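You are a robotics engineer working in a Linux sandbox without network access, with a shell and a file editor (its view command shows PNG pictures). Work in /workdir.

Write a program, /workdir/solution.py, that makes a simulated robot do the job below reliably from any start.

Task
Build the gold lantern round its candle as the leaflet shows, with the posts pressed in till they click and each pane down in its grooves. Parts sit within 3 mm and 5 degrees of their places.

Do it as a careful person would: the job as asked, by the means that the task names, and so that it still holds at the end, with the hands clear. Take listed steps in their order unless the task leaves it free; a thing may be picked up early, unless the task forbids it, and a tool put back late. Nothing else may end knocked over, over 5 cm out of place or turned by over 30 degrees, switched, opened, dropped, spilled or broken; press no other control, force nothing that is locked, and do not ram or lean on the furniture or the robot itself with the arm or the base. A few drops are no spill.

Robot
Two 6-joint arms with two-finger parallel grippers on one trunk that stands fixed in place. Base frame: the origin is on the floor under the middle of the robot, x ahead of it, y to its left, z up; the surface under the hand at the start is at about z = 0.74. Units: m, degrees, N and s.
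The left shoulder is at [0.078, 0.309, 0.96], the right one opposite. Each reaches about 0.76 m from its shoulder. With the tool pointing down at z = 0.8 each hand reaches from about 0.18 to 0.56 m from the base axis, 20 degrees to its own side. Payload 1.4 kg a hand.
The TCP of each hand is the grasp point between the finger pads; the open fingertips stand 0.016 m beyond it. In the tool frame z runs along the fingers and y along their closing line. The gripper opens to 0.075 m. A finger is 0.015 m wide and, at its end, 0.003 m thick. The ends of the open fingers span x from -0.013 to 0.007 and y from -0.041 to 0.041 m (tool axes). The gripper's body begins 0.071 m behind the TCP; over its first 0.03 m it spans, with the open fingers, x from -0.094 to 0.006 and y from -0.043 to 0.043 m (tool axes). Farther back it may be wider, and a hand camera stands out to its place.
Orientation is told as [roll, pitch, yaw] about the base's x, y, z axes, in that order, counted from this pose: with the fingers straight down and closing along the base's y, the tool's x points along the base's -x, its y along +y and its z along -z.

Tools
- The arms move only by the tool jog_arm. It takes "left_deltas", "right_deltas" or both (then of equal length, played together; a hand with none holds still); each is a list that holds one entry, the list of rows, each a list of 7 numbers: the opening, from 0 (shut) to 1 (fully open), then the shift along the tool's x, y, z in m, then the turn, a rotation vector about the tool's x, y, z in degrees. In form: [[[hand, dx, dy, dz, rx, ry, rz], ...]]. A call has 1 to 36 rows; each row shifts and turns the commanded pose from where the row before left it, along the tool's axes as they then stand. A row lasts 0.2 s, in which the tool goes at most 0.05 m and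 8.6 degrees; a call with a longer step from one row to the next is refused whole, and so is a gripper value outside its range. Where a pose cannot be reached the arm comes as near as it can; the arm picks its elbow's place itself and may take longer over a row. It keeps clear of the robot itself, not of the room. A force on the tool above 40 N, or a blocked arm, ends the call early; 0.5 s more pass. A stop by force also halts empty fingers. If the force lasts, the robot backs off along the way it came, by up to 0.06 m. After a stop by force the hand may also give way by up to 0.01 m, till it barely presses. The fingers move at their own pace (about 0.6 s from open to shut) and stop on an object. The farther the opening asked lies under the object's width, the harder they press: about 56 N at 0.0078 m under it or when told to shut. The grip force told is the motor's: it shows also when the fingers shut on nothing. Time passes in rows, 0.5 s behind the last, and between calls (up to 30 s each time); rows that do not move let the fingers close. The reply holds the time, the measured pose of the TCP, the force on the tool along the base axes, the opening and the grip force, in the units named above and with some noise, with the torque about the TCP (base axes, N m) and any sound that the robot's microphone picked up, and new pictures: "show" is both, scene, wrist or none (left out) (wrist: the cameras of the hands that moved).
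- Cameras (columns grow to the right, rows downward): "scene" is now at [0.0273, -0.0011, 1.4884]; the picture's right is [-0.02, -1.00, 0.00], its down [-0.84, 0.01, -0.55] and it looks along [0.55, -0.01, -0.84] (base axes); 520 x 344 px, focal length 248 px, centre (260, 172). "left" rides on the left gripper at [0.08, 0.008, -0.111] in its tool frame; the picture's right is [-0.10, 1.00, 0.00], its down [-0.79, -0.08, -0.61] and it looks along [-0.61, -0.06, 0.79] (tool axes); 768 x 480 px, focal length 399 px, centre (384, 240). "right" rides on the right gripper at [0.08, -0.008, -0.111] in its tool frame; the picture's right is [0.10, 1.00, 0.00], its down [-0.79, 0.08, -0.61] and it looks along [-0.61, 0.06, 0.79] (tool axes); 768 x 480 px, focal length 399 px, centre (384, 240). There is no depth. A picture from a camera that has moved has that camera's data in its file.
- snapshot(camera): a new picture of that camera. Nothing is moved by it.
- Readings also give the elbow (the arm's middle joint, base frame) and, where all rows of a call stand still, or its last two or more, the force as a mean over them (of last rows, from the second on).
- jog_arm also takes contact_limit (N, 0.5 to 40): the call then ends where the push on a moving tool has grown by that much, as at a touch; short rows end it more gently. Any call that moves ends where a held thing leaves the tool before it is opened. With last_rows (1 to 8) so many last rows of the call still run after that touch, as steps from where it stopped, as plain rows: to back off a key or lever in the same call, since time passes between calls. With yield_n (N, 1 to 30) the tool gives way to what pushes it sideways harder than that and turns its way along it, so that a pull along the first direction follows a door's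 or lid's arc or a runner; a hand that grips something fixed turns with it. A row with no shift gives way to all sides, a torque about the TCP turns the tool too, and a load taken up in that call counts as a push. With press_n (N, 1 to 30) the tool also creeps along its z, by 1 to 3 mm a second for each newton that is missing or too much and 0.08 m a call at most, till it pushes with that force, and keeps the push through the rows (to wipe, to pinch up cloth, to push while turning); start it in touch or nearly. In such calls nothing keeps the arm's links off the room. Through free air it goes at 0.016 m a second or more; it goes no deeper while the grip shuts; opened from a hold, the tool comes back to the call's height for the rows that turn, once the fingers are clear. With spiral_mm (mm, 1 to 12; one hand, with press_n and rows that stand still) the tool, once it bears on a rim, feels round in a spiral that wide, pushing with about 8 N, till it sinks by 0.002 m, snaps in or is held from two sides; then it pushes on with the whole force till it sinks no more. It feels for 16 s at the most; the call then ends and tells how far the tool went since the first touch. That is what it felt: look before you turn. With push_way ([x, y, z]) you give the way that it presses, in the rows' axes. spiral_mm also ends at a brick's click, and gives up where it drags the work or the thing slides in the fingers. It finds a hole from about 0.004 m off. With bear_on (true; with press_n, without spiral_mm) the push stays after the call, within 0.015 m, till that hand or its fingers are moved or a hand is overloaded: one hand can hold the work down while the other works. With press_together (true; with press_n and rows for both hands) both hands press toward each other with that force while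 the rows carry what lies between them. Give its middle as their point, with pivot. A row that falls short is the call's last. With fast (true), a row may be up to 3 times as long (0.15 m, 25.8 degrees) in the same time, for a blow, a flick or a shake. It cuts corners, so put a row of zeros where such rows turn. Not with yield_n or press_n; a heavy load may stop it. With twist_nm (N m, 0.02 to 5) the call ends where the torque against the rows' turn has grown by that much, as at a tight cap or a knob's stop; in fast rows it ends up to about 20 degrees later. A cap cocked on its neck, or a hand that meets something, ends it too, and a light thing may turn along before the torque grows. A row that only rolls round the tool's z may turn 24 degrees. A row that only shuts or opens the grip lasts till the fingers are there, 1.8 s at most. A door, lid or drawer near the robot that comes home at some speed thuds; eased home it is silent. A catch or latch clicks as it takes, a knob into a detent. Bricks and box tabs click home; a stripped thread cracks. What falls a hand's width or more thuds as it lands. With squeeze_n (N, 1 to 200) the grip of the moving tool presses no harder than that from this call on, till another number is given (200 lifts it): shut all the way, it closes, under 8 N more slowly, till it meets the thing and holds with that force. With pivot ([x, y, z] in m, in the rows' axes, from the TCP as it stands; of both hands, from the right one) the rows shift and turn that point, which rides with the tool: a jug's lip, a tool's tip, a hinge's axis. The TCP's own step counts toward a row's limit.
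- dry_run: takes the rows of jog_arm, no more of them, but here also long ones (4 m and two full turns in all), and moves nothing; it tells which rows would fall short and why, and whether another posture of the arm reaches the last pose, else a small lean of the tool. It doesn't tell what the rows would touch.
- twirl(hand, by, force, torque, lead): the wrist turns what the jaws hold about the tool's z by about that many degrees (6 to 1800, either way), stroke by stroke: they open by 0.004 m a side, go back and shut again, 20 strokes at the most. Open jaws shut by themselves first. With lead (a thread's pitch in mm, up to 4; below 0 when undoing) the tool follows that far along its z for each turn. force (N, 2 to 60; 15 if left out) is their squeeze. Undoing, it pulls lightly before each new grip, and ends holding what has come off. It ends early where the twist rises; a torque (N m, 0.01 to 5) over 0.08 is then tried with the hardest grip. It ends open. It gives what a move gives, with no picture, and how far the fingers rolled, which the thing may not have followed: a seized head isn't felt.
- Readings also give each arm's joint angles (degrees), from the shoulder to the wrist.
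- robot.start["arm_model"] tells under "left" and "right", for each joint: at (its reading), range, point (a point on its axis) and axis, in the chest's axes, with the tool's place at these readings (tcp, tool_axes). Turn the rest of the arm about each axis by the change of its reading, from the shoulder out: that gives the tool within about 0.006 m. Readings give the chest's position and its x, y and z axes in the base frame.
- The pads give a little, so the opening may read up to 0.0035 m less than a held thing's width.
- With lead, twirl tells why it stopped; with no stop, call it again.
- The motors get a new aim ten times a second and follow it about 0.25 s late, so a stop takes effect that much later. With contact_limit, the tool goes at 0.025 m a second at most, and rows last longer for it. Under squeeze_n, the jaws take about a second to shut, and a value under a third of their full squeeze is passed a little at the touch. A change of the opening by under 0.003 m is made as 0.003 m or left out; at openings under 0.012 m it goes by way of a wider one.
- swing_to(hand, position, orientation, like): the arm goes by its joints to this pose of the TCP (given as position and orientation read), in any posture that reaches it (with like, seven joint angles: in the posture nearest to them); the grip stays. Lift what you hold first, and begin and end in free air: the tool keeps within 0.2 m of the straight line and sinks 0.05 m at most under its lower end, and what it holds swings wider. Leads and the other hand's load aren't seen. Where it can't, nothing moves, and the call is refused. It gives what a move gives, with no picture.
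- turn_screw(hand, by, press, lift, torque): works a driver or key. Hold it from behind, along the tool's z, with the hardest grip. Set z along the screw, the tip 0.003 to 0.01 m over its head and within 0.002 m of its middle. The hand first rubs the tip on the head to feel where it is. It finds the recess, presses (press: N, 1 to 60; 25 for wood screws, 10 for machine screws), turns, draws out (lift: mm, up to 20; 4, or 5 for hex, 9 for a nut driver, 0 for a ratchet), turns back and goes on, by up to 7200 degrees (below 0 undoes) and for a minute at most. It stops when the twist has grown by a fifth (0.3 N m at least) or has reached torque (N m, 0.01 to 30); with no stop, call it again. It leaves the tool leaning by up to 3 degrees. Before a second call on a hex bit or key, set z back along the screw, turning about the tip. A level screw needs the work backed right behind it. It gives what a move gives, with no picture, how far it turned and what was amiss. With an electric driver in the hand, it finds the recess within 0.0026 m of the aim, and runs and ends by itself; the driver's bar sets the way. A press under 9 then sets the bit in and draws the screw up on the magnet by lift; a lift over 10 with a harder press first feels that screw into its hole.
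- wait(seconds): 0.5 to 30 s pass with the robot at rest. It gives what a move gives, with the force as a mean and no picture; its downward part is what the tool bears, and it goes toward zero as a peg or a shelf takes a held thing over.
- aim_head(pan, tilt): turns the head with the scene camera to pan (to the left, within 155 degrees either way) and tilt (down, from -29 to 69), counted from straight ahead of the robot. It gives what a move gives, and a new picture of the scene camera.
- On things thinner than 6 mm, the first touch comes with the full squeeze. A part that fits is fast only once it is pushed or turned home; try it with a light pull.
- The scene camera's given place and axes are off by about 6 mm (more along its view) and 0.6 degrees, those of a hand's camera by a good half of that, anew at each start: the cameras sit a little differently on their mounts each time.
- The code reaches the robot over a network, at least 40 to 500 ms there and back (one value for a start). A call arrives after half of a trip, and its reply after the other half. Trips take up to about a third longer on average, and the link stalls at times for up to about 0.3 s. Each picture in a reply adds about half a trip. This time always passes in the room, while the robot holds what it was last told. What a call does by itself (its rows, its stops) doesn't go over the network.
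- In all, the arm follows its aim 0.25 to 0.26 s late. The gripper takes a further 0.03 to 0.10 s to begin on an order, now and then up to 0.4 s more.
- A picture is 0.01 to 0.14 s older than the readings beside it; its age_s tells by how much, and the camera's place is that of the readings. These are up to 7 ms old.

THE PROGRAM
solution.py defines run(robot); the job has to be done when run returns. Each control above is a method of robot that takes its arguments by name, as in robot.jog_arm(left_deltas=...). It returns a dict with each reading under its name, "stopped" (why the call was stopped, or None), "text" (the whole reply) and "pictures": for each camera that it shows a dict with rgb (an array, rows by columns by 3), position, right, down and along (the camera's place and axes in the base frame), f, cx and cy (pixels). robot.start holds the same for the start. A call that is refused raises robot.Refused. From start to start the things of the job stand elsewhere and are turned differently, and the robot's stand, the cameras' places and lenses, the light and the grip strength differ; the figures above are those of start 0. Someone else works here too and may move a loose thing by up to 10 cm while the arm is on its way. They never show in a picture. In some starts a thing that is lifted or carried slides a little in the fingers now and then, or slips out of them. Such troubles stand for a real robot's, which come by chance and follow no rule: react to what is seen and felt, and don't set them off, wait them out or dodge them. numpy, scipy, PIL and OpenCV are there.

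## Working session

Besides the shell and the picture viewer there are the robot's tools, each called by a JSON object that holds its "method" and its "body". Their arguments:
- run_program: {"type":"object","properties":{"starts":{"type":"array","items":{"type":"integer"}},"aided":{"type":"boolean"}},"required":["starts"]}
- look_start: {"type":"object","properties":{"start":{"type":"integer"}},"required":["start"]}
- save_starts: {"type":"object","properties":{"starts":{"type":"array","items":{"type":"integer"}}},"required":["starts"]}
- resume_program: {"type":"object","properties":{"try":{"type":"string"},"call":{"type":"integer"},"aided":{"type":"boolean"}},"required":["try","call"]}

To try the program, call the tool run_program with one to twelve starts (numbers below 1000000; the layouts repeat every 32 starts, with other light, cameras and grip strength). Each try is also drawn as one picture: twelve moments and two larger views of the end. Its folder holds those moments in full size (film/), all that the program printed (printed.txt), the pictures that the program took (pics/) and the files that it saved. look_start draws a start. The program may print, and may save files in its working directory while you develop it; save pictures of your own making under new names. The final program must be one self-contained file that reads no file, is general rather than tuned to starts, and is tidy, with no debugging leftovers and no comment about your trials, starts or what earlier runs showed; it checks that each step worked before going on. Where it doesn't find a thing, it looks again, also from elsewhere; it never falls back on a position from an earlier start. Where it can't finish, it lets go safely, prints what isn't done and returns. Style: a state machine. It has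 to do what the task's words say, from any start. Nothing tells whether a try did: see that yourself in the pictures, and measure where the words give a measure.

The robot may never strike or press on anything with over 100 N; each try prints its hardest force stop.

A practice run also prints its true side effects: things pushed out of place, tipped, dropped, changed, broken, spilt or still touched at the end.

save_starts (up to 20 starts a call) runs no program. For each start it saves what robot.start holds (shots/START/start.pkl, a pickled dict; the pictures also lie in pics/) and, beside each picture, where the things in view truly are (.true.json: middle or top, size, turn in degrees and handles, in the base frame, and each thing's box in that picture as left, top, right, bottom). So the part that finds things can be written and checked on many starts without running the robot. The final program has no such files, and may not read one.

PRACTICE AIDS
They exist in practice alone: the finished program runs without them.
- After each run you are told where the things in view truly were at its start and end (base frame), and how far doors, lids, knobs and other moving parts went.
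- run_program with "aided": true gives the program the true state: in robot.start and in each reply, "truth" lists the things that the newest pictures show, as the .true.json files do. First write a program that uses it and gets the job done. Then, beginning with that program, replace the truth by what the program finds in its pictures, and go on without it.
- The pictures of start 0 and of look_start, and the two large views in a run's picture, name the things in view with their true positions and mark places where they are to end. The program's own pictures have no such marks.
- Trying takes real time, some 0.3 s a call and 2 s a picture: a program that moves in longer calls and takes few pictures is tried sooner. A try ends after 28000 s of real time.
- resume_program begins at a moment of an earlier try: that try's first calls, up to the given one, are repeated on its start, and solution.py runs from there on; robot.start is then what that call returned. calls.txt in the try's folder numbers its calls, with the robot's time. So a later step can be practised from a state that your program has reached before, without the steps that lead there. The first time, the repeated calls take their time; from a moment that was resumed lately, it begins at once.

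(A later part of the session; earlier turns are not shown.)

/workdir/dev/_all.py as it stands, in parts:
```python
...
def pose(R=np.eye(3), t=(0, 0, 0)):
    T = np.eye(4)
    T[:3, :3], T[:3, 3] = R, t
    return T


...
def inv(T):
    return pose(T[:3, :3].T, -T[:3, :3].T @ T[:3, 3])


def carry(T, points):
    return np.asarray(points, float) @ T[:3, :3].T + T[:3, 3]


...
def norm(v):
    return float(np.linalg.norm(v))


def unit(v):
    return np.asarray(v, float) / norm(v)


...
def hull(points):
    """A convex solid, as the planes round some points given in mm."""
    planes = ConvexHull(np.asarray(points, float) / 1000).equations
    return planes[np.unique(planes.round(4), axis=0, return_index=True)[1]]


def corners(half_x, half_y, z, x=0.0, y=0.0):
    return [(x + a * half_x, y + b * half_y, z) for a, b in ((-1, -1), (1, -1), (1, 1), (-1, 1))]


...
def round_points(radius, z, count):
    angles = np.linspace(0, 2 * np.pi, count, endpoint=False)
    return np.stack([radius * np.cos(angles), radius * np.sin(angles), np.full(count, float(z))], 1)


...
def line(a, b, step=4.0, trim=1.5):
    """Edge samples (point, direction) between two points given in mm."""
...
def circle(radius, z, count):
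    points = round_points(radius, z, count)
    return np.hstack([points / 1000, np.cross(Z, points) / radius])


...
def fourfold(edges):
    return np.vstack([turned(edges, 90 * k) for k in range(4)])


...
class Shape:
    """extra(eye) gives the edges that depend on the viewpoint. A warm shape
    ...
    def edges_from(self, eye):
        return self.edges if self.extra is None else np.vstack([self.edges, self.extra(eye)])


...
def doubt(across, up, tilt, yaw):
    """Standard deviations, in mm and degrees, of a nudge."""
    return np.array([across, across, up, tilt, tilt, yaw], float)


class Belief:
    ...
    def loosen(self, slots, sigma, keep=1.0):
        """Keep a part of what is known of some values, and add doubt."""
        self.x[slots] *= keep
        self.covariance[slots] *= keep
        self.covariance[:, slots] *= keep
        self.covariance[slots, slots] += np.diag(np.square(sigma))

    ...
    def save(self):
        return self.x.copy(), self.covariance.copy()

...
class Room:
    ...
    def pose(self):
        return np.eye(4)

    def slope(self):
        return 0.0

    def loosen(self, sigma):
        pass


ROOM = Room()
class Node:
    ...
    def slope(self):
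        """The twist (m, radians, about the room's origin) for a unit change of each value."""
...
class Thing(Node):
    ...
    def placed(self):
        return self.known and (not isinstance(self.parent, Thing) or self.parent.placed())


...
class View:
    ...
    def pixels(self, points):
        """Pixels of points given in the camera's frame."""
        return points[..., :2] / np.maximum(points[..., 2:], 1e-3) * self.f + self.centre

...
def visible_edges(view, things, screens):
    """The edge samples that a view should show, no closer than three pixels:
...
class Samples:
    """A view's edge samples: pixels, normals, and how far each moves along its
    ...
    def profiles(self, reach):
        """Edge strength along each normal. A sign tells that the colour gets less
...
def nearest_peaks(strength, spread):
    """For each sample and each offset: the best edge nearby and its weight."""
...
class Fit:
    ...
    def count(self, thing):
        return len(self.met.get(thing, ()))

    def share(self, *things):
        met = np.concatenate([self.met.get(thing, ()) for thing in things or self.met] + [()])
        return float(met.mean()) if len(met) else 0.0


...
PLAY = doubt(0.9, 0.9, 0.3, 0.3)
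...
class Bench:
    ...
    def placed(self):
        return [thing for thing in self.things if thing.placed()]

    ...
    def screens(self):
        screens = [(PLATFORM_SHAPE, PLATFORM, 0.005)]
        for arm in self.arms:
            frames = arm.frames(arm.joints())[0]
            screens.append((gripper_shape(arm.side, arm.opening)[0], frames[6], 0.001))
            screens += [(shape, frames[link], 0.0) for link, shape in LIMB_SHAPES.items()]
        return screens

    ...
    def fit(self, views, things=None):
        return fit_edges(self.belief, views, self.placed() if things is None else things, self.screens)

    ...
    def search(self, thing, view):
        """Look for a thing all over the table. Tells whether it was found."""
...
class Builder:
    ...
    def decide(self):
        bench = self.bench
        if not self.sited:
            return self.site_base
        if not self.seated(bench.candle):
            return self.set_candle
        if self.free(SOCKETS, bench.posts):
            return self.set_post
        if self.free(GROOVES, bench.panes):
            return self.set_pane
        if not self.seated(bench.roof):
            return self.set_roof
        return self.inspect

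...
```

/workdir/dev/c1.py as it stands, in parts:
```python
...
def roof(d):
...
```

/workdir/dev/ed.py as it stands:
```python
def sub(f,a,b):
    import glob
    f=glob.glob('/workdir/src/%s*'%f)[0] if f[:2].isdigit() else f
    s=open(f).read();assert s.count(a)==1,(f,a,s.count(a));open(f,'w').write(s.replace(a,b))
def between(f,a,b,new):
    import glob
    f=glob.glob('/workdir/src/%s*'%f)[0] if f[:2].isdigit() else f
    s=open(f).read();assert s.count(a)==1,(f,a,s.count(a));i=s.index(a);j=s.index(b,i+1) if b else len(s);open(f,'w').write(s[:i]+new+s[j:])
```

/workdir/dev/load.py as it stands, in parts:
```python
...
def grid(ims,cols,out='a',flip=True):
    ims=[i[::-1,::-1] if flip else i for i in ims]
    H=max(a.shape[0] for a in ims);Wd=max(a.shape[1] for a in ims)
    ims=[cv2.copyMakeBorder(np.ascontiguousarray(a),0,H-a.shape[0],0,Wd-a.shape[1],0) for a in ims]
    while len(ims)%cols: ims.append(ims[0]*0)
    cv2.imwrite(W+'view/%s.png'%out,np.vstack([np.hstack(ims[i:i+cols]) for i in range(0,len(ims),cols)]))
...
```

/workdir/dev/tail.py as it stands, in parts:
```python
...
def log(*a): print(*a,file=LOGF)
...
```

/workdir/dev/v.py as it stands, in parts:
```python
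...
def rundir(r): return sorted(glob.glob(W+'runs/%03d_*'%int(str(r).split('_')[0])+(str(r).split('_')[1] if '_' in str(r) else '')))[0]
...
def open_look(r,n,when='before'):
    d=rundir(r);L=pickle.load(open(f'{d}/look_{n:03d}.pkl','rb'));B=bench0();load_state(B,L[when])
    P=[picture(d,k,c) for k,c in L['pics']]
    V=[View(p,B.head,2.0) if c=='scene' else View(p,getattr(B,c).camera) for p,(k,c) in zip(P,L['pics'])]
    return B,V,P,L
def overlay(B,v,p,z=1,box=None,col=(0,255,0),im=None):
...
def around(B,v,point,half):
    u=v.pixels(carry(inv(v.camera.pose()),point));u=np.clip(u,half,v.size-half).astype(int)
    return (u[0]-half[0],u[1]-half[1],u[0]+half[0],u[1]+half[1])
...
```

View /workdir/view/a.png

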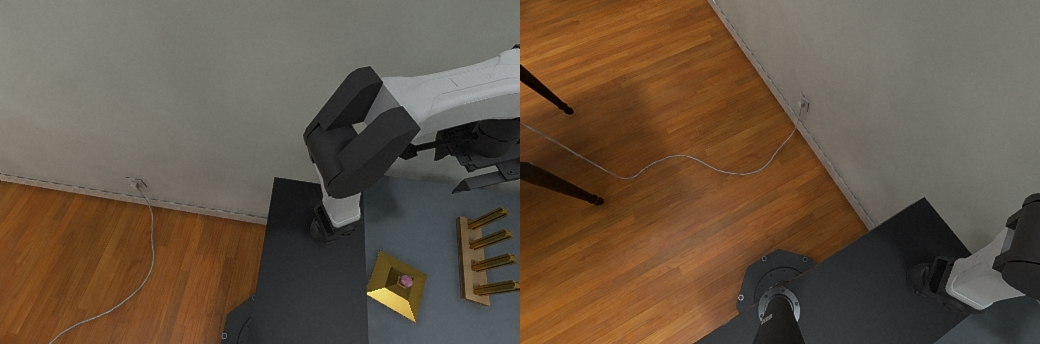

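```bash
cd /workdir/dev; python - <<'E'
from ed import *
between('/workdir/dev/v.py','def rundir','def picture','''def rundir(r):
    a,_,b=str(r).partition('_');return sorted(glob.glob(W+'runs/%03d_start'%int(a)+(b or '*')))[0]
''')
E
cat > lg.sh <<'E'
#!/bin/bash
# lg.sh run_start from to [grep -v pattern]
r=${1%_*}; s=${1#*_}; s=${s#start}; [ "$r" = "$1" ] && s='*'
f=$(ls -d /workdir/runs/$(printf %03d $((10#$r)))_start$s/log.txt)
awk -v a=$2 -v b=$3 '{if ($0 ~ /^ *[0-9]+ (t|LOOK)/) n=$1; if (n>=a && n<=b) print}' $f | grep -Ev "${4:-xxxx}" | sed 's/  */ /g; s/rows sum//; s/\[ /[/g; s/ \]/]/g' | cut -c1-${5:-200}
E
python - <<'E'
from v import *
ims=[]
for r,n in(('022_14',438),('022_2',732),('022_12',503)):
    B,V,P,L=open_look(r,n,'before')
    f=B.fit(V);print(f.share(B.roof),f.count(B.roof))
    box=around(B,V[0],carry(B.roof.pose(),[0,0,0.02]),np.array([220,150]))
    ims.append(overlay(B,V[0],P[0],1.6,box))
    ims.append(cv2.resize(P[0]['rgb'][box[1]:box[3],box[0]:box[2],::-1],None,fx=1.6,fy=1.6,interpolation=cv2.INTER_CUBIC))
grid(ims,2)
E
```

```text
0.46774193548387094 62
0.29508196721311475 61
0.3076923076923077 65
```

View /workdir/view/a.png

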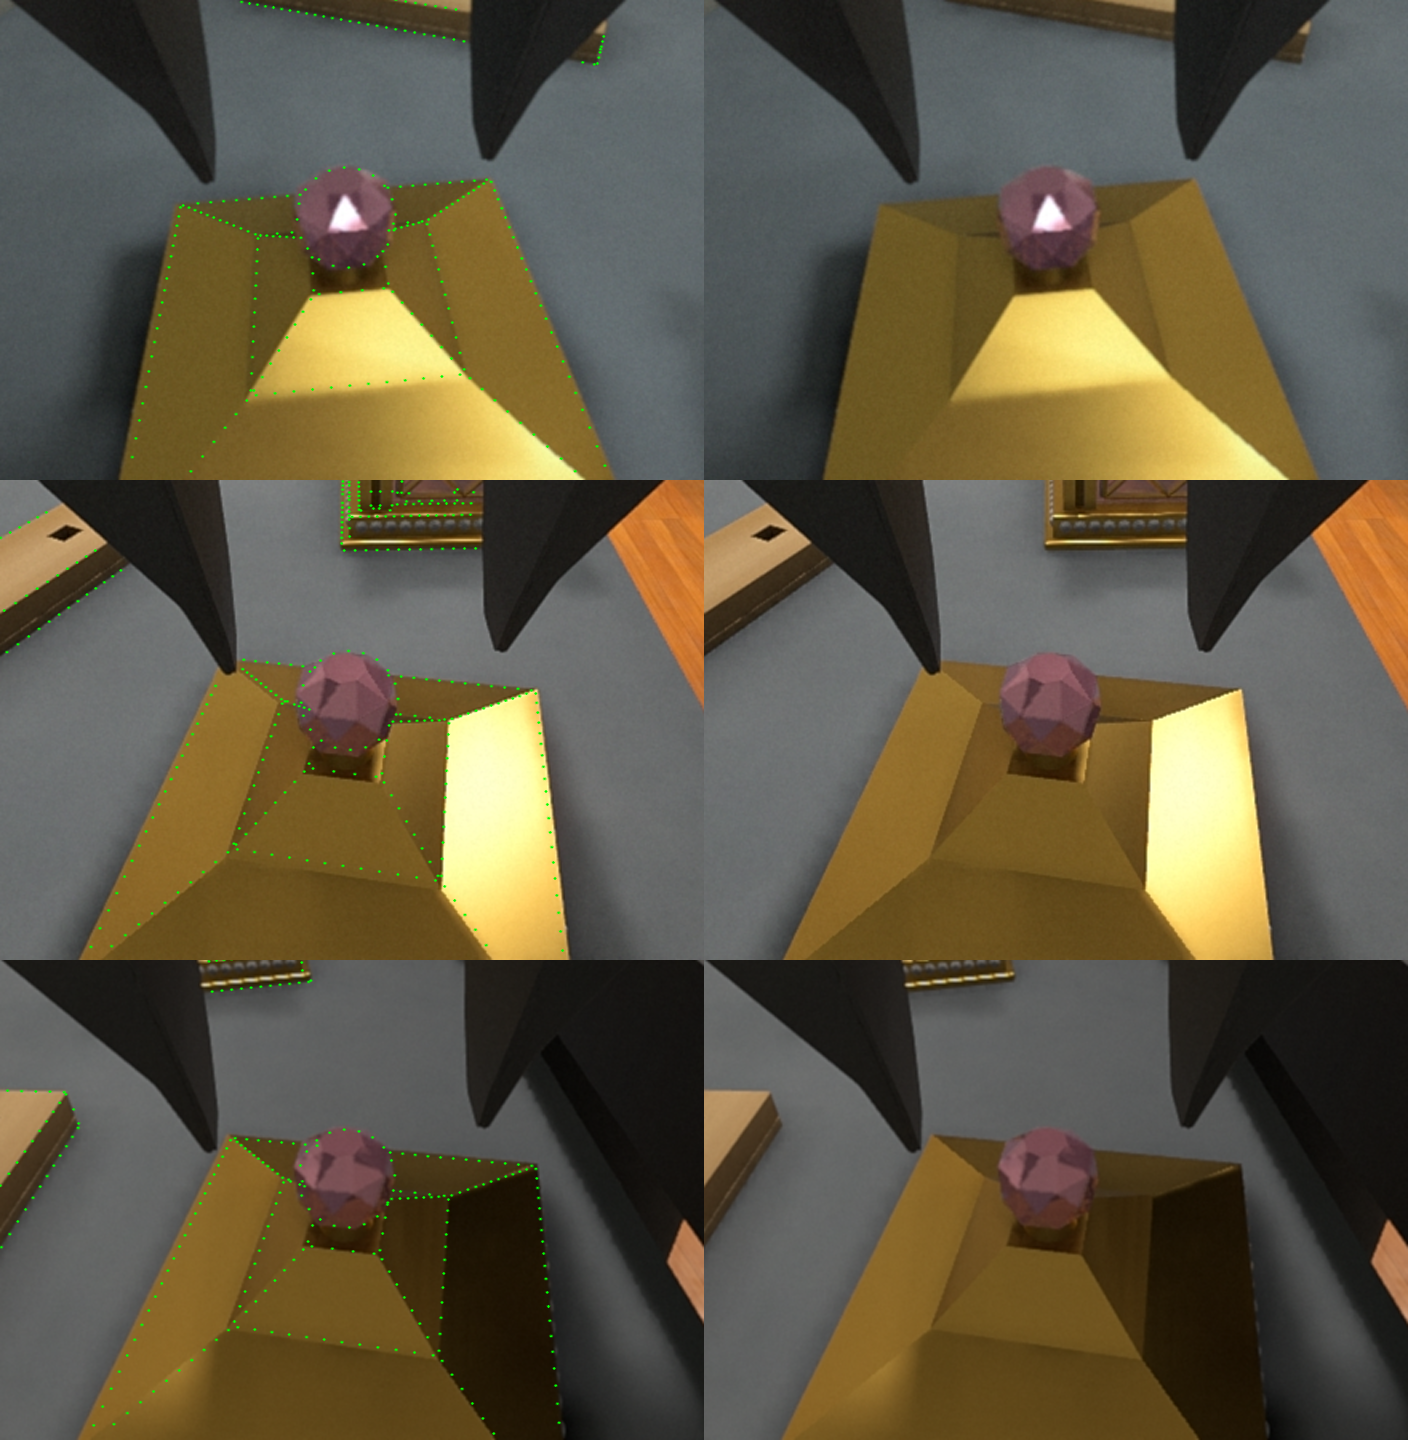

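```bash
cd /workdir/dev; bash lg.sh 022_9 495 566 'miss|settle' 220 | grep -E "LOOK|SHIFT" | head -20; python - <<'E'
from v import *
import re
n=[int(l.split()[0]) for l in open(W+'runs/022_start9/log.txt') if 'LOOK l r' in l or 'LOOK r l' in l]
n=[k for k in n if 500<k<566];print(n)
ims=[]
for k in (n[0],n[1]):
    B,V,P,L=open_look('022_9',k,'after')
    v,p=V[1],P[1]
    box=around(B,v,carry(B.roof.pose(),[0,0,0.02]),np.array([160,110]))
    ims.append(overlay(B,v,p,2.4,box))
    ims.append(cv2.resize(p['rgb'][box[1]:box[3],box[0]:box[2],::-1],None,fx=2.4,fy=2.4,interpolation=cv2.INTER_CUBIC))
grid(ims,2)
E
```

```text
 499 LOOK l base:43/0.98 postB:121/1.00 post0:17/0.76 post2:94/0.86 pane0:46/0.70 pane2:16/0.94 pane3:5/1.00 MISSING ['roof'] 0.4s
 500 LOOK l base:43/0.95 roof:78/0.64 postB:121/1.00 post0:17/0.76 post2:93/0.88 pane0:47/0.72 pane2:16/0.94 pane3:5/1.00 0.1s
 503 LOOK l base:37/0.70 roof:69/0.61 postB:115/0.98 post2:59/0.93 pane0:55/0.76 0.2s
 510 LOOK l base:58/0.83 roof:70/0.77 postB:109/0.99 post2:70/0.96 pane0:130/0.78 0.1s
 513 LOOK l roof:70/0.66 paneB:99/0.94 post0:12/0.33 post1:13/0.85 0.1s
 516 LOOK r base:108/0.61 roof:78/0.59 postB:41/1.00 candle:4/0.75 post0:127/0.92 post2:91/0.97 post3:75/0.96 pane0:8/0.88 pane1:2/1.00 pane2:116/0.96 pane3:138/0.95 0.1s
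 519 LOOK l r base:108/0.56 roof:156/0.69 postB:54/1.00 paneB:101/1.00 post0:130/0.85 post1:14/0.79 post2:85/0.96 post3:75/0.96 pane2:100/0.80 pane3:117/0.85 0.2s
 526 LOOK l r roof:162/0.77 postB:75/1.00 paneB:97/1.00 post0:104/0.84 post1:10/0.90 post2:73/0.86 post3:74/0.89 pane2:85/0.86 pane3:80/0.96 MISSING ['base'] 0.7s
 530 LOOK l r base:107/0.58 roof:159/0.70 postB:57/1.00 paneB:100/0.99 post0:120/0.83 post1:14/0.79 post2:82/0.98 post3:75/0.95 pane2:89/0.83 pane3:110/0.95 0.2s
 538 LOOK l r base:112/0.60 roof:162/0.74 postB:73/1.00 paneB:96/0.99 post0:101/0.88 post1:9/0.56 post2:68/0.96 post3:69/0.93 pane2:76/0.82 pane3:83/0.95 0.2s
 542 LOOK l r roof:157/0.72 postB:53/1.00 paneB:101/0.98 post0:129/0.81 post1:14/0.64 post2:90/0.89 post3:80/0.91 pane2:98/0.84 pane3:119/0.82 MISSING ['base'] 0.7s
 552 LOOK l r base:111/0.56 roof:163/0.77 postB:71/1.00 paneB:95/1.00 post0:100/0.87 post1:9/0.67 post2:67/0.97 post3:69/0.93 pane2:77/0.86 pane3:82/0.93 0.4s
 556 LOOK l r roof:160/0.68 postB:52/1.00 paneB:102/0.99 post0:132/0.79 post1:14/0.93 post2:87/0.91 post3:81/0.88 pane2:110/0.86 pane3:118/0.90 MISSING ['base'] 0.5s
 565 LOOK l r base:112/0.62 roof:163/0.79 postB:72/1.00 paneB:94/1.00 post0:100/0.85 post1:9/0.89 post2:66/0.95 post3:69/0.94 pane2:76/0.87 pane3:81/0.93 0.2s
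[513, 519, 526, 530, 538, 542, 552, 556, 565]Traceback (most recent call last):
  File "<stdin>", line 8, in <module>
IndexError: list index out of range
```

View /workdir/view/a.png

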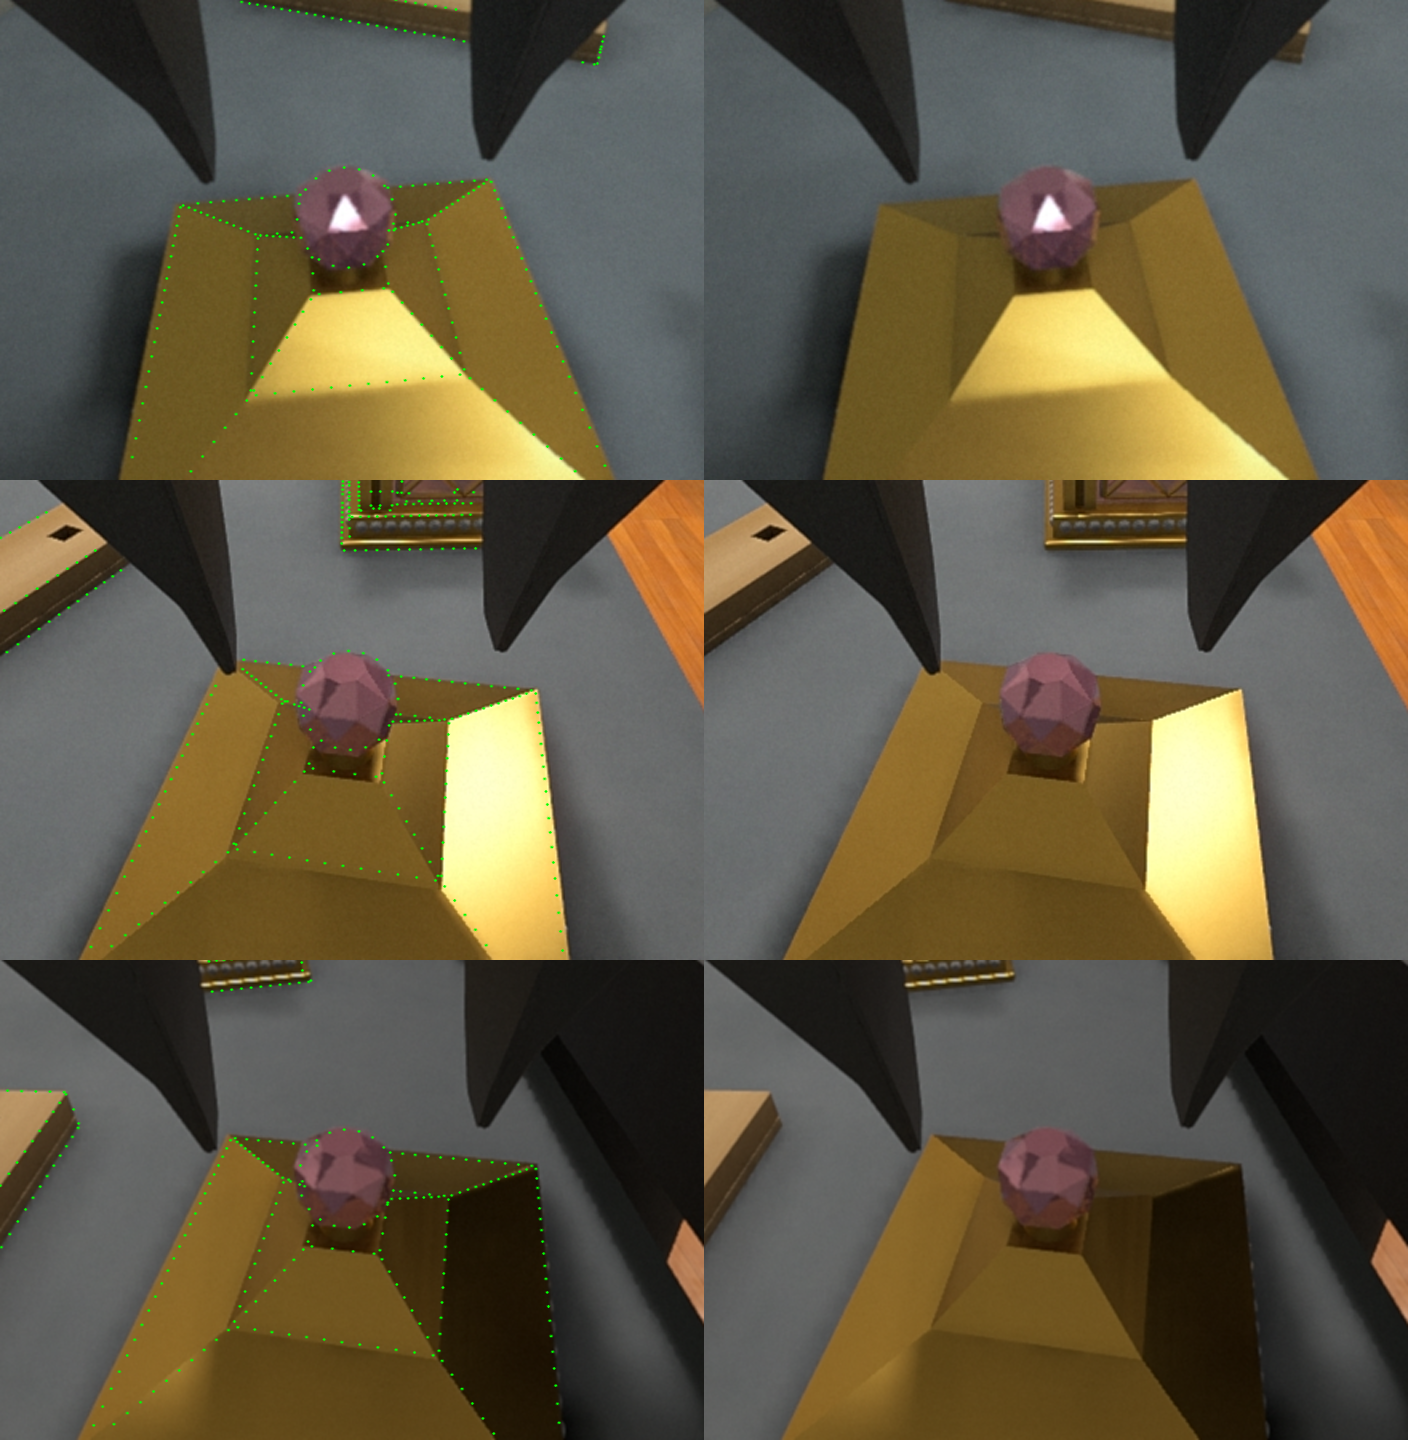

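```bash
cd /workdir/dev; rm ../view/a.png; python - <<'E'
from v import *
ims=[]
for k in (519,538):
    B,V,P,L=open_look('022_9',k,'after')
    v,p=V[1],P[1]
    box=around(B,v,carry(B.roof.pose(),[0,0,-0.04]),np.array([160,180]))
    ims.append(overlay(B,v,p,2.0,box))
    ims.append(cv2.resize(p['rgb'][box[1]:box[3],box[0]:box[2],::-1],None,fx=2.0,fy=2.0,interpolation=cv2.INTER_CUBIC))
grid(ims[:2],2)
E
```

```text
(no output)
```

View /workdir/view/a.png

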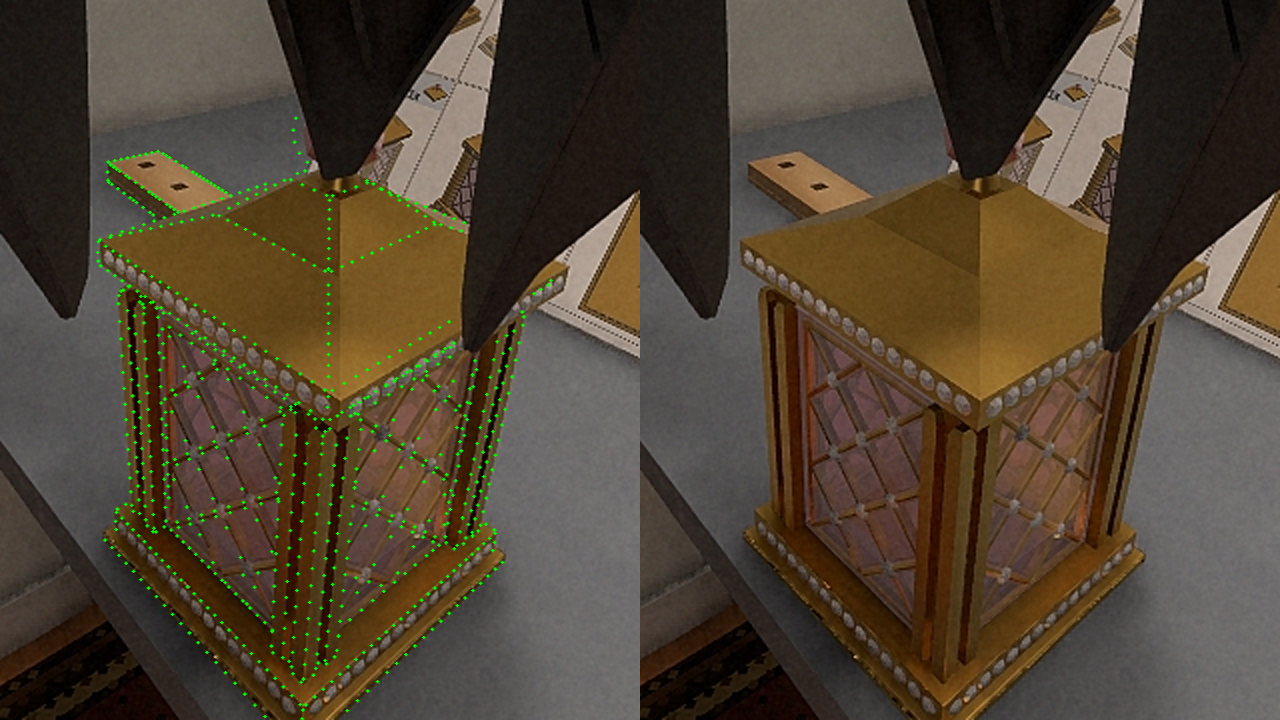

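```bash
cd /workdir/dev; cat > cal_roof.py <<'E'
from v import *
import _all
def roof_shape_p(p):
    a0,z0,a1,z1,a2,z2,a3,z3,bz,br=p
    levels=[(a0,z0),(a1,z1),(a2,z2),(a3,z3)]
    side=[line((-a,a,z),(a,a,z),2*a/n) for (a,z),n in zip(levels,(25,25,12,4))]
    side+=[line((a,a,z),(b,b,w),norm([a-b,a-b,z-w])/n) for (a,z),(b,w),n in zip(levels,levels[1:],(3,12,8))]
    rings=[corners(a,a,z) for a,z in levels]
    ball=np.vstack([round_points((br-.4)*np.cos(k),bz+(br-.4)*np.sin(k),8) for k in(-1.2,-.4,.4,1.2)])
    def bo(eye):
        c=Z*bz/1000;way=unit(eye-c);across=unit(np.cross(way,Z))
        R,ring=np.stack([across,np.cross(way,across),way]),circle(br,0,20)
        return np.hstack([ring[:,:3]@R+c,ring[:,3:]@R])
    return Shape([hull(rings[0]+rings[1]+rings[2]),hull(rings[2]+rings[3]),hull(ball)],[fourfold(np.vstack(side))],bo,warm=True,faint=True)
looks=[]
import re
for d in sorted(glob.glob(W+'runs/022_*')+glob.glob(W+'runs/019_start[38]')):
    r=d.split('/')[-1].replace('start','');c=[]
    state=''
    for l in open(d+'/log.txt'):
        if 'STATE' in l: state=l.split()[-1]
        m=re.search(r'roof:(\d+)/',l)
        if 'LOOK' in l and ' s ' not in l and ((m and int(m.group(1))>55) or "['roof']" in l): c.append((state,int(l.split()[0])))
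    a=[n for s,n in c if s!='set_roof'];b=[n for s,n in c if s=='set_roof']
    looks+=[(r,n) for n in a[::max(1,len(a)//3)][:3]+b[:2]+b[3:8:2]]
print(len(looks))
p=np.array([62,0,62,11.6,29.2,23.7,10.6,39.4,57.8,13.7])
for it in range(4):
    H=np.zeros((10,10));g=np.zeros(10);sh=[]
    shp=roof_shape_p(p);dsh=[roof_shape_p(p+np.eye(10)[k]*.01) for k in range(10)]
    for r,n in looks:
        B,V,P,L=open_look(r,n,'before');B.roof.shape=shp
        B.roof.loosen(doubt(3,.1,.1,2) if B.roof.parent is ROOM else doubt(2,2,1.5,1.5))
        for a in B.arms: B.belief.loosen(a.play,PLAY)
        x0,C0=B.belief.save();f=B.fit(V);sh.append(f.share(B.roof))
        if f.share(B.roof)<.5: continue
        val,vec=np.linalg.eigh(C0);root=vec*np.sqrt(np.maximum(val,0));keep=val>1e-8
        used=(vec.T@(B.belief.x-x0))[keep]/np.sqrt(val[keep]);root=root[:,keep]
        th=B.placed();slopes={nd:nd.slope()@root for nd in th+[v.camera for v in V]}
        Js=[];rs=[];ws=[]
        for v in V:
            S=Samples(v,th,B.screens(),slopes);pts,_,num=visible_edges(v,th,B.screens())
            pl,w=nearest_peaks(S.profiles(6),1.5);res,w=pl[:,6],w[:,6];w=w/(1+(res/1.5)**2)**2/1.5**2
            K=np.zeros((len(res),10));own=num==th.index(B.roof)
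            if own.any():
                T=B.roof.pose();C=v.camera.pose();eye=carry(inv(T),C[:3,3]);E0=shp.edges_from(eye)[:,:3]
                idx=np.linalg.norm(carry(inv(T),pts[own])[:,None]-E0,axis=2).argmin(1)
                for k in range(10):
                    E1=dsh[k].edges_from(eye)[idx,:3];K[own,k]=((v.pixels(carry(inv(C)@T,E1))-S.pixels[own])*S.normals[own]).sum(1)/.01
            Js.append(np.c_[K,S.slope]);rs.append(res);ws.append(w)
        J,res,w=np.vstack(Js),np.concatenate(rs),np.concatenate(ws)
        A=J.T@(J*w[:,None]);b=J.T@(w*res);A[10:,10:]+=np.eye(len(used));b[10:]-=used
        M=A[:10,10:]@np.linalg.inv(A[10:,10:]);H+=A[:10,:10]-M@A[10:,:10];g+=b[:10]-M@b[10:]
    p=p+np.linalg.solve(H+np.eye(10),g)*1.3
    print(it,p,'sd',np.sqrt(np.diag(np.linalg.inv(H))),np.percentile(sh,[0,10,50]),flush=True)
E
time python cal_roof.py
```

```text
104
0 [62.86 -0.03 63.19 11.19 29.82 24.27 10.85 40.24 58.76 13.96] sd [0.06 0.15 0.05 0.14 0.03 0.13 0.03 0.13 0.12 0.03] [0.53 0.66 0.84]
1 [63.13 -0.44 63.53 10.74 29.96 24.06 10.89 40.09 58.72 14.06] sd [0.06 0.14 0.04 0.13 0.03 0.13 0.03 0.12 0.12 0.02] [0.63 0.77 0.95]
2 [63.16 -0.55 63.58 10.62 29.99 23.96 10.9  40.   58.66 14.08] sd [0.06 0.14 0.04 0.12 0.03 0.12 0.03 0.12 0.12 0.02] [0.66 0.77 0.95]
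3 [63.14 -0.58 63.58 10.61 29.99 23.95 10.9  39.99 58.66 14.09] sd [0.06 0.14 0.04 0.12 0.03 0.12 0.03 0.12 0.12 0.02] [0.66 0.77 0.95]
real	1m23.117s
user	2m43.412s
sys	0m1.273s
```

```bash
cd /workdir && wc -l src/*.py && ls dev runs | head -120
```

```text
   10 src/00_head.py
   90 src/10_geometry.py
   86 src/12_kinematics.py
   78 src/20_shapes_core.py
   21 src/22_gripper.py
   69 src/24_parts.py
  104 src/26_bulk.py
  101 src/28_belief.py
  216 src/30_vision.py
   85 src/32_search.py
  162 src/40_arm.py
   77 src/44_route.py
  160 src/48_bench.py
  194 src/52_plan.py
  250 src/56_skills.py
  159 src/60_machine.py
 1862 total
dev:
_all.py
a1.py
c1.py
c2.py
c3.py
cal_roof.py
cams.py
crop.py
e1.pkl
e1.py
e2.py
ed.py
exp1.py
exp2.py
exp3.py
exp4.py
exp5.py
exp6.py
kin.py
kin0.py
kin_.py
lg.sh
lib0.py
lib1.py
load.py
mk.sh
mont.py
p1.py
p2.py
probe_b.pkl
r1.py
r2.py
s1.py
s2.py
s3.py
show.py
survey.py
survey2.py
t1.py
t2.py
t3.py
t4.py
t5.py
t6.py
t7.py
t8.py
t9.py
tail.py
v.py
vis0.py
x1.py
x2.py
x3.py
x4.py
x5.py
z.py
zoom.py

runs:
002_start1
004_start0
005_start6
006_start6
007_start6
008_start6
009_start15
009_start2
009_start3
010_start6
011_start6
012_start6
013_start6
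014_start6
015_start6
016_start6
017_start6
018_start0
018_start1
019_start0
019_start1
019_start2
019_start3
019_start4
019_start5
019_start7
019_start8
020_start6
021_start6
022_start1
022_start10
022_start11
022_start12
022_start13
022_start14
022_start16
022_start2
022_start30
022_start4
022_start5
022_start9
```

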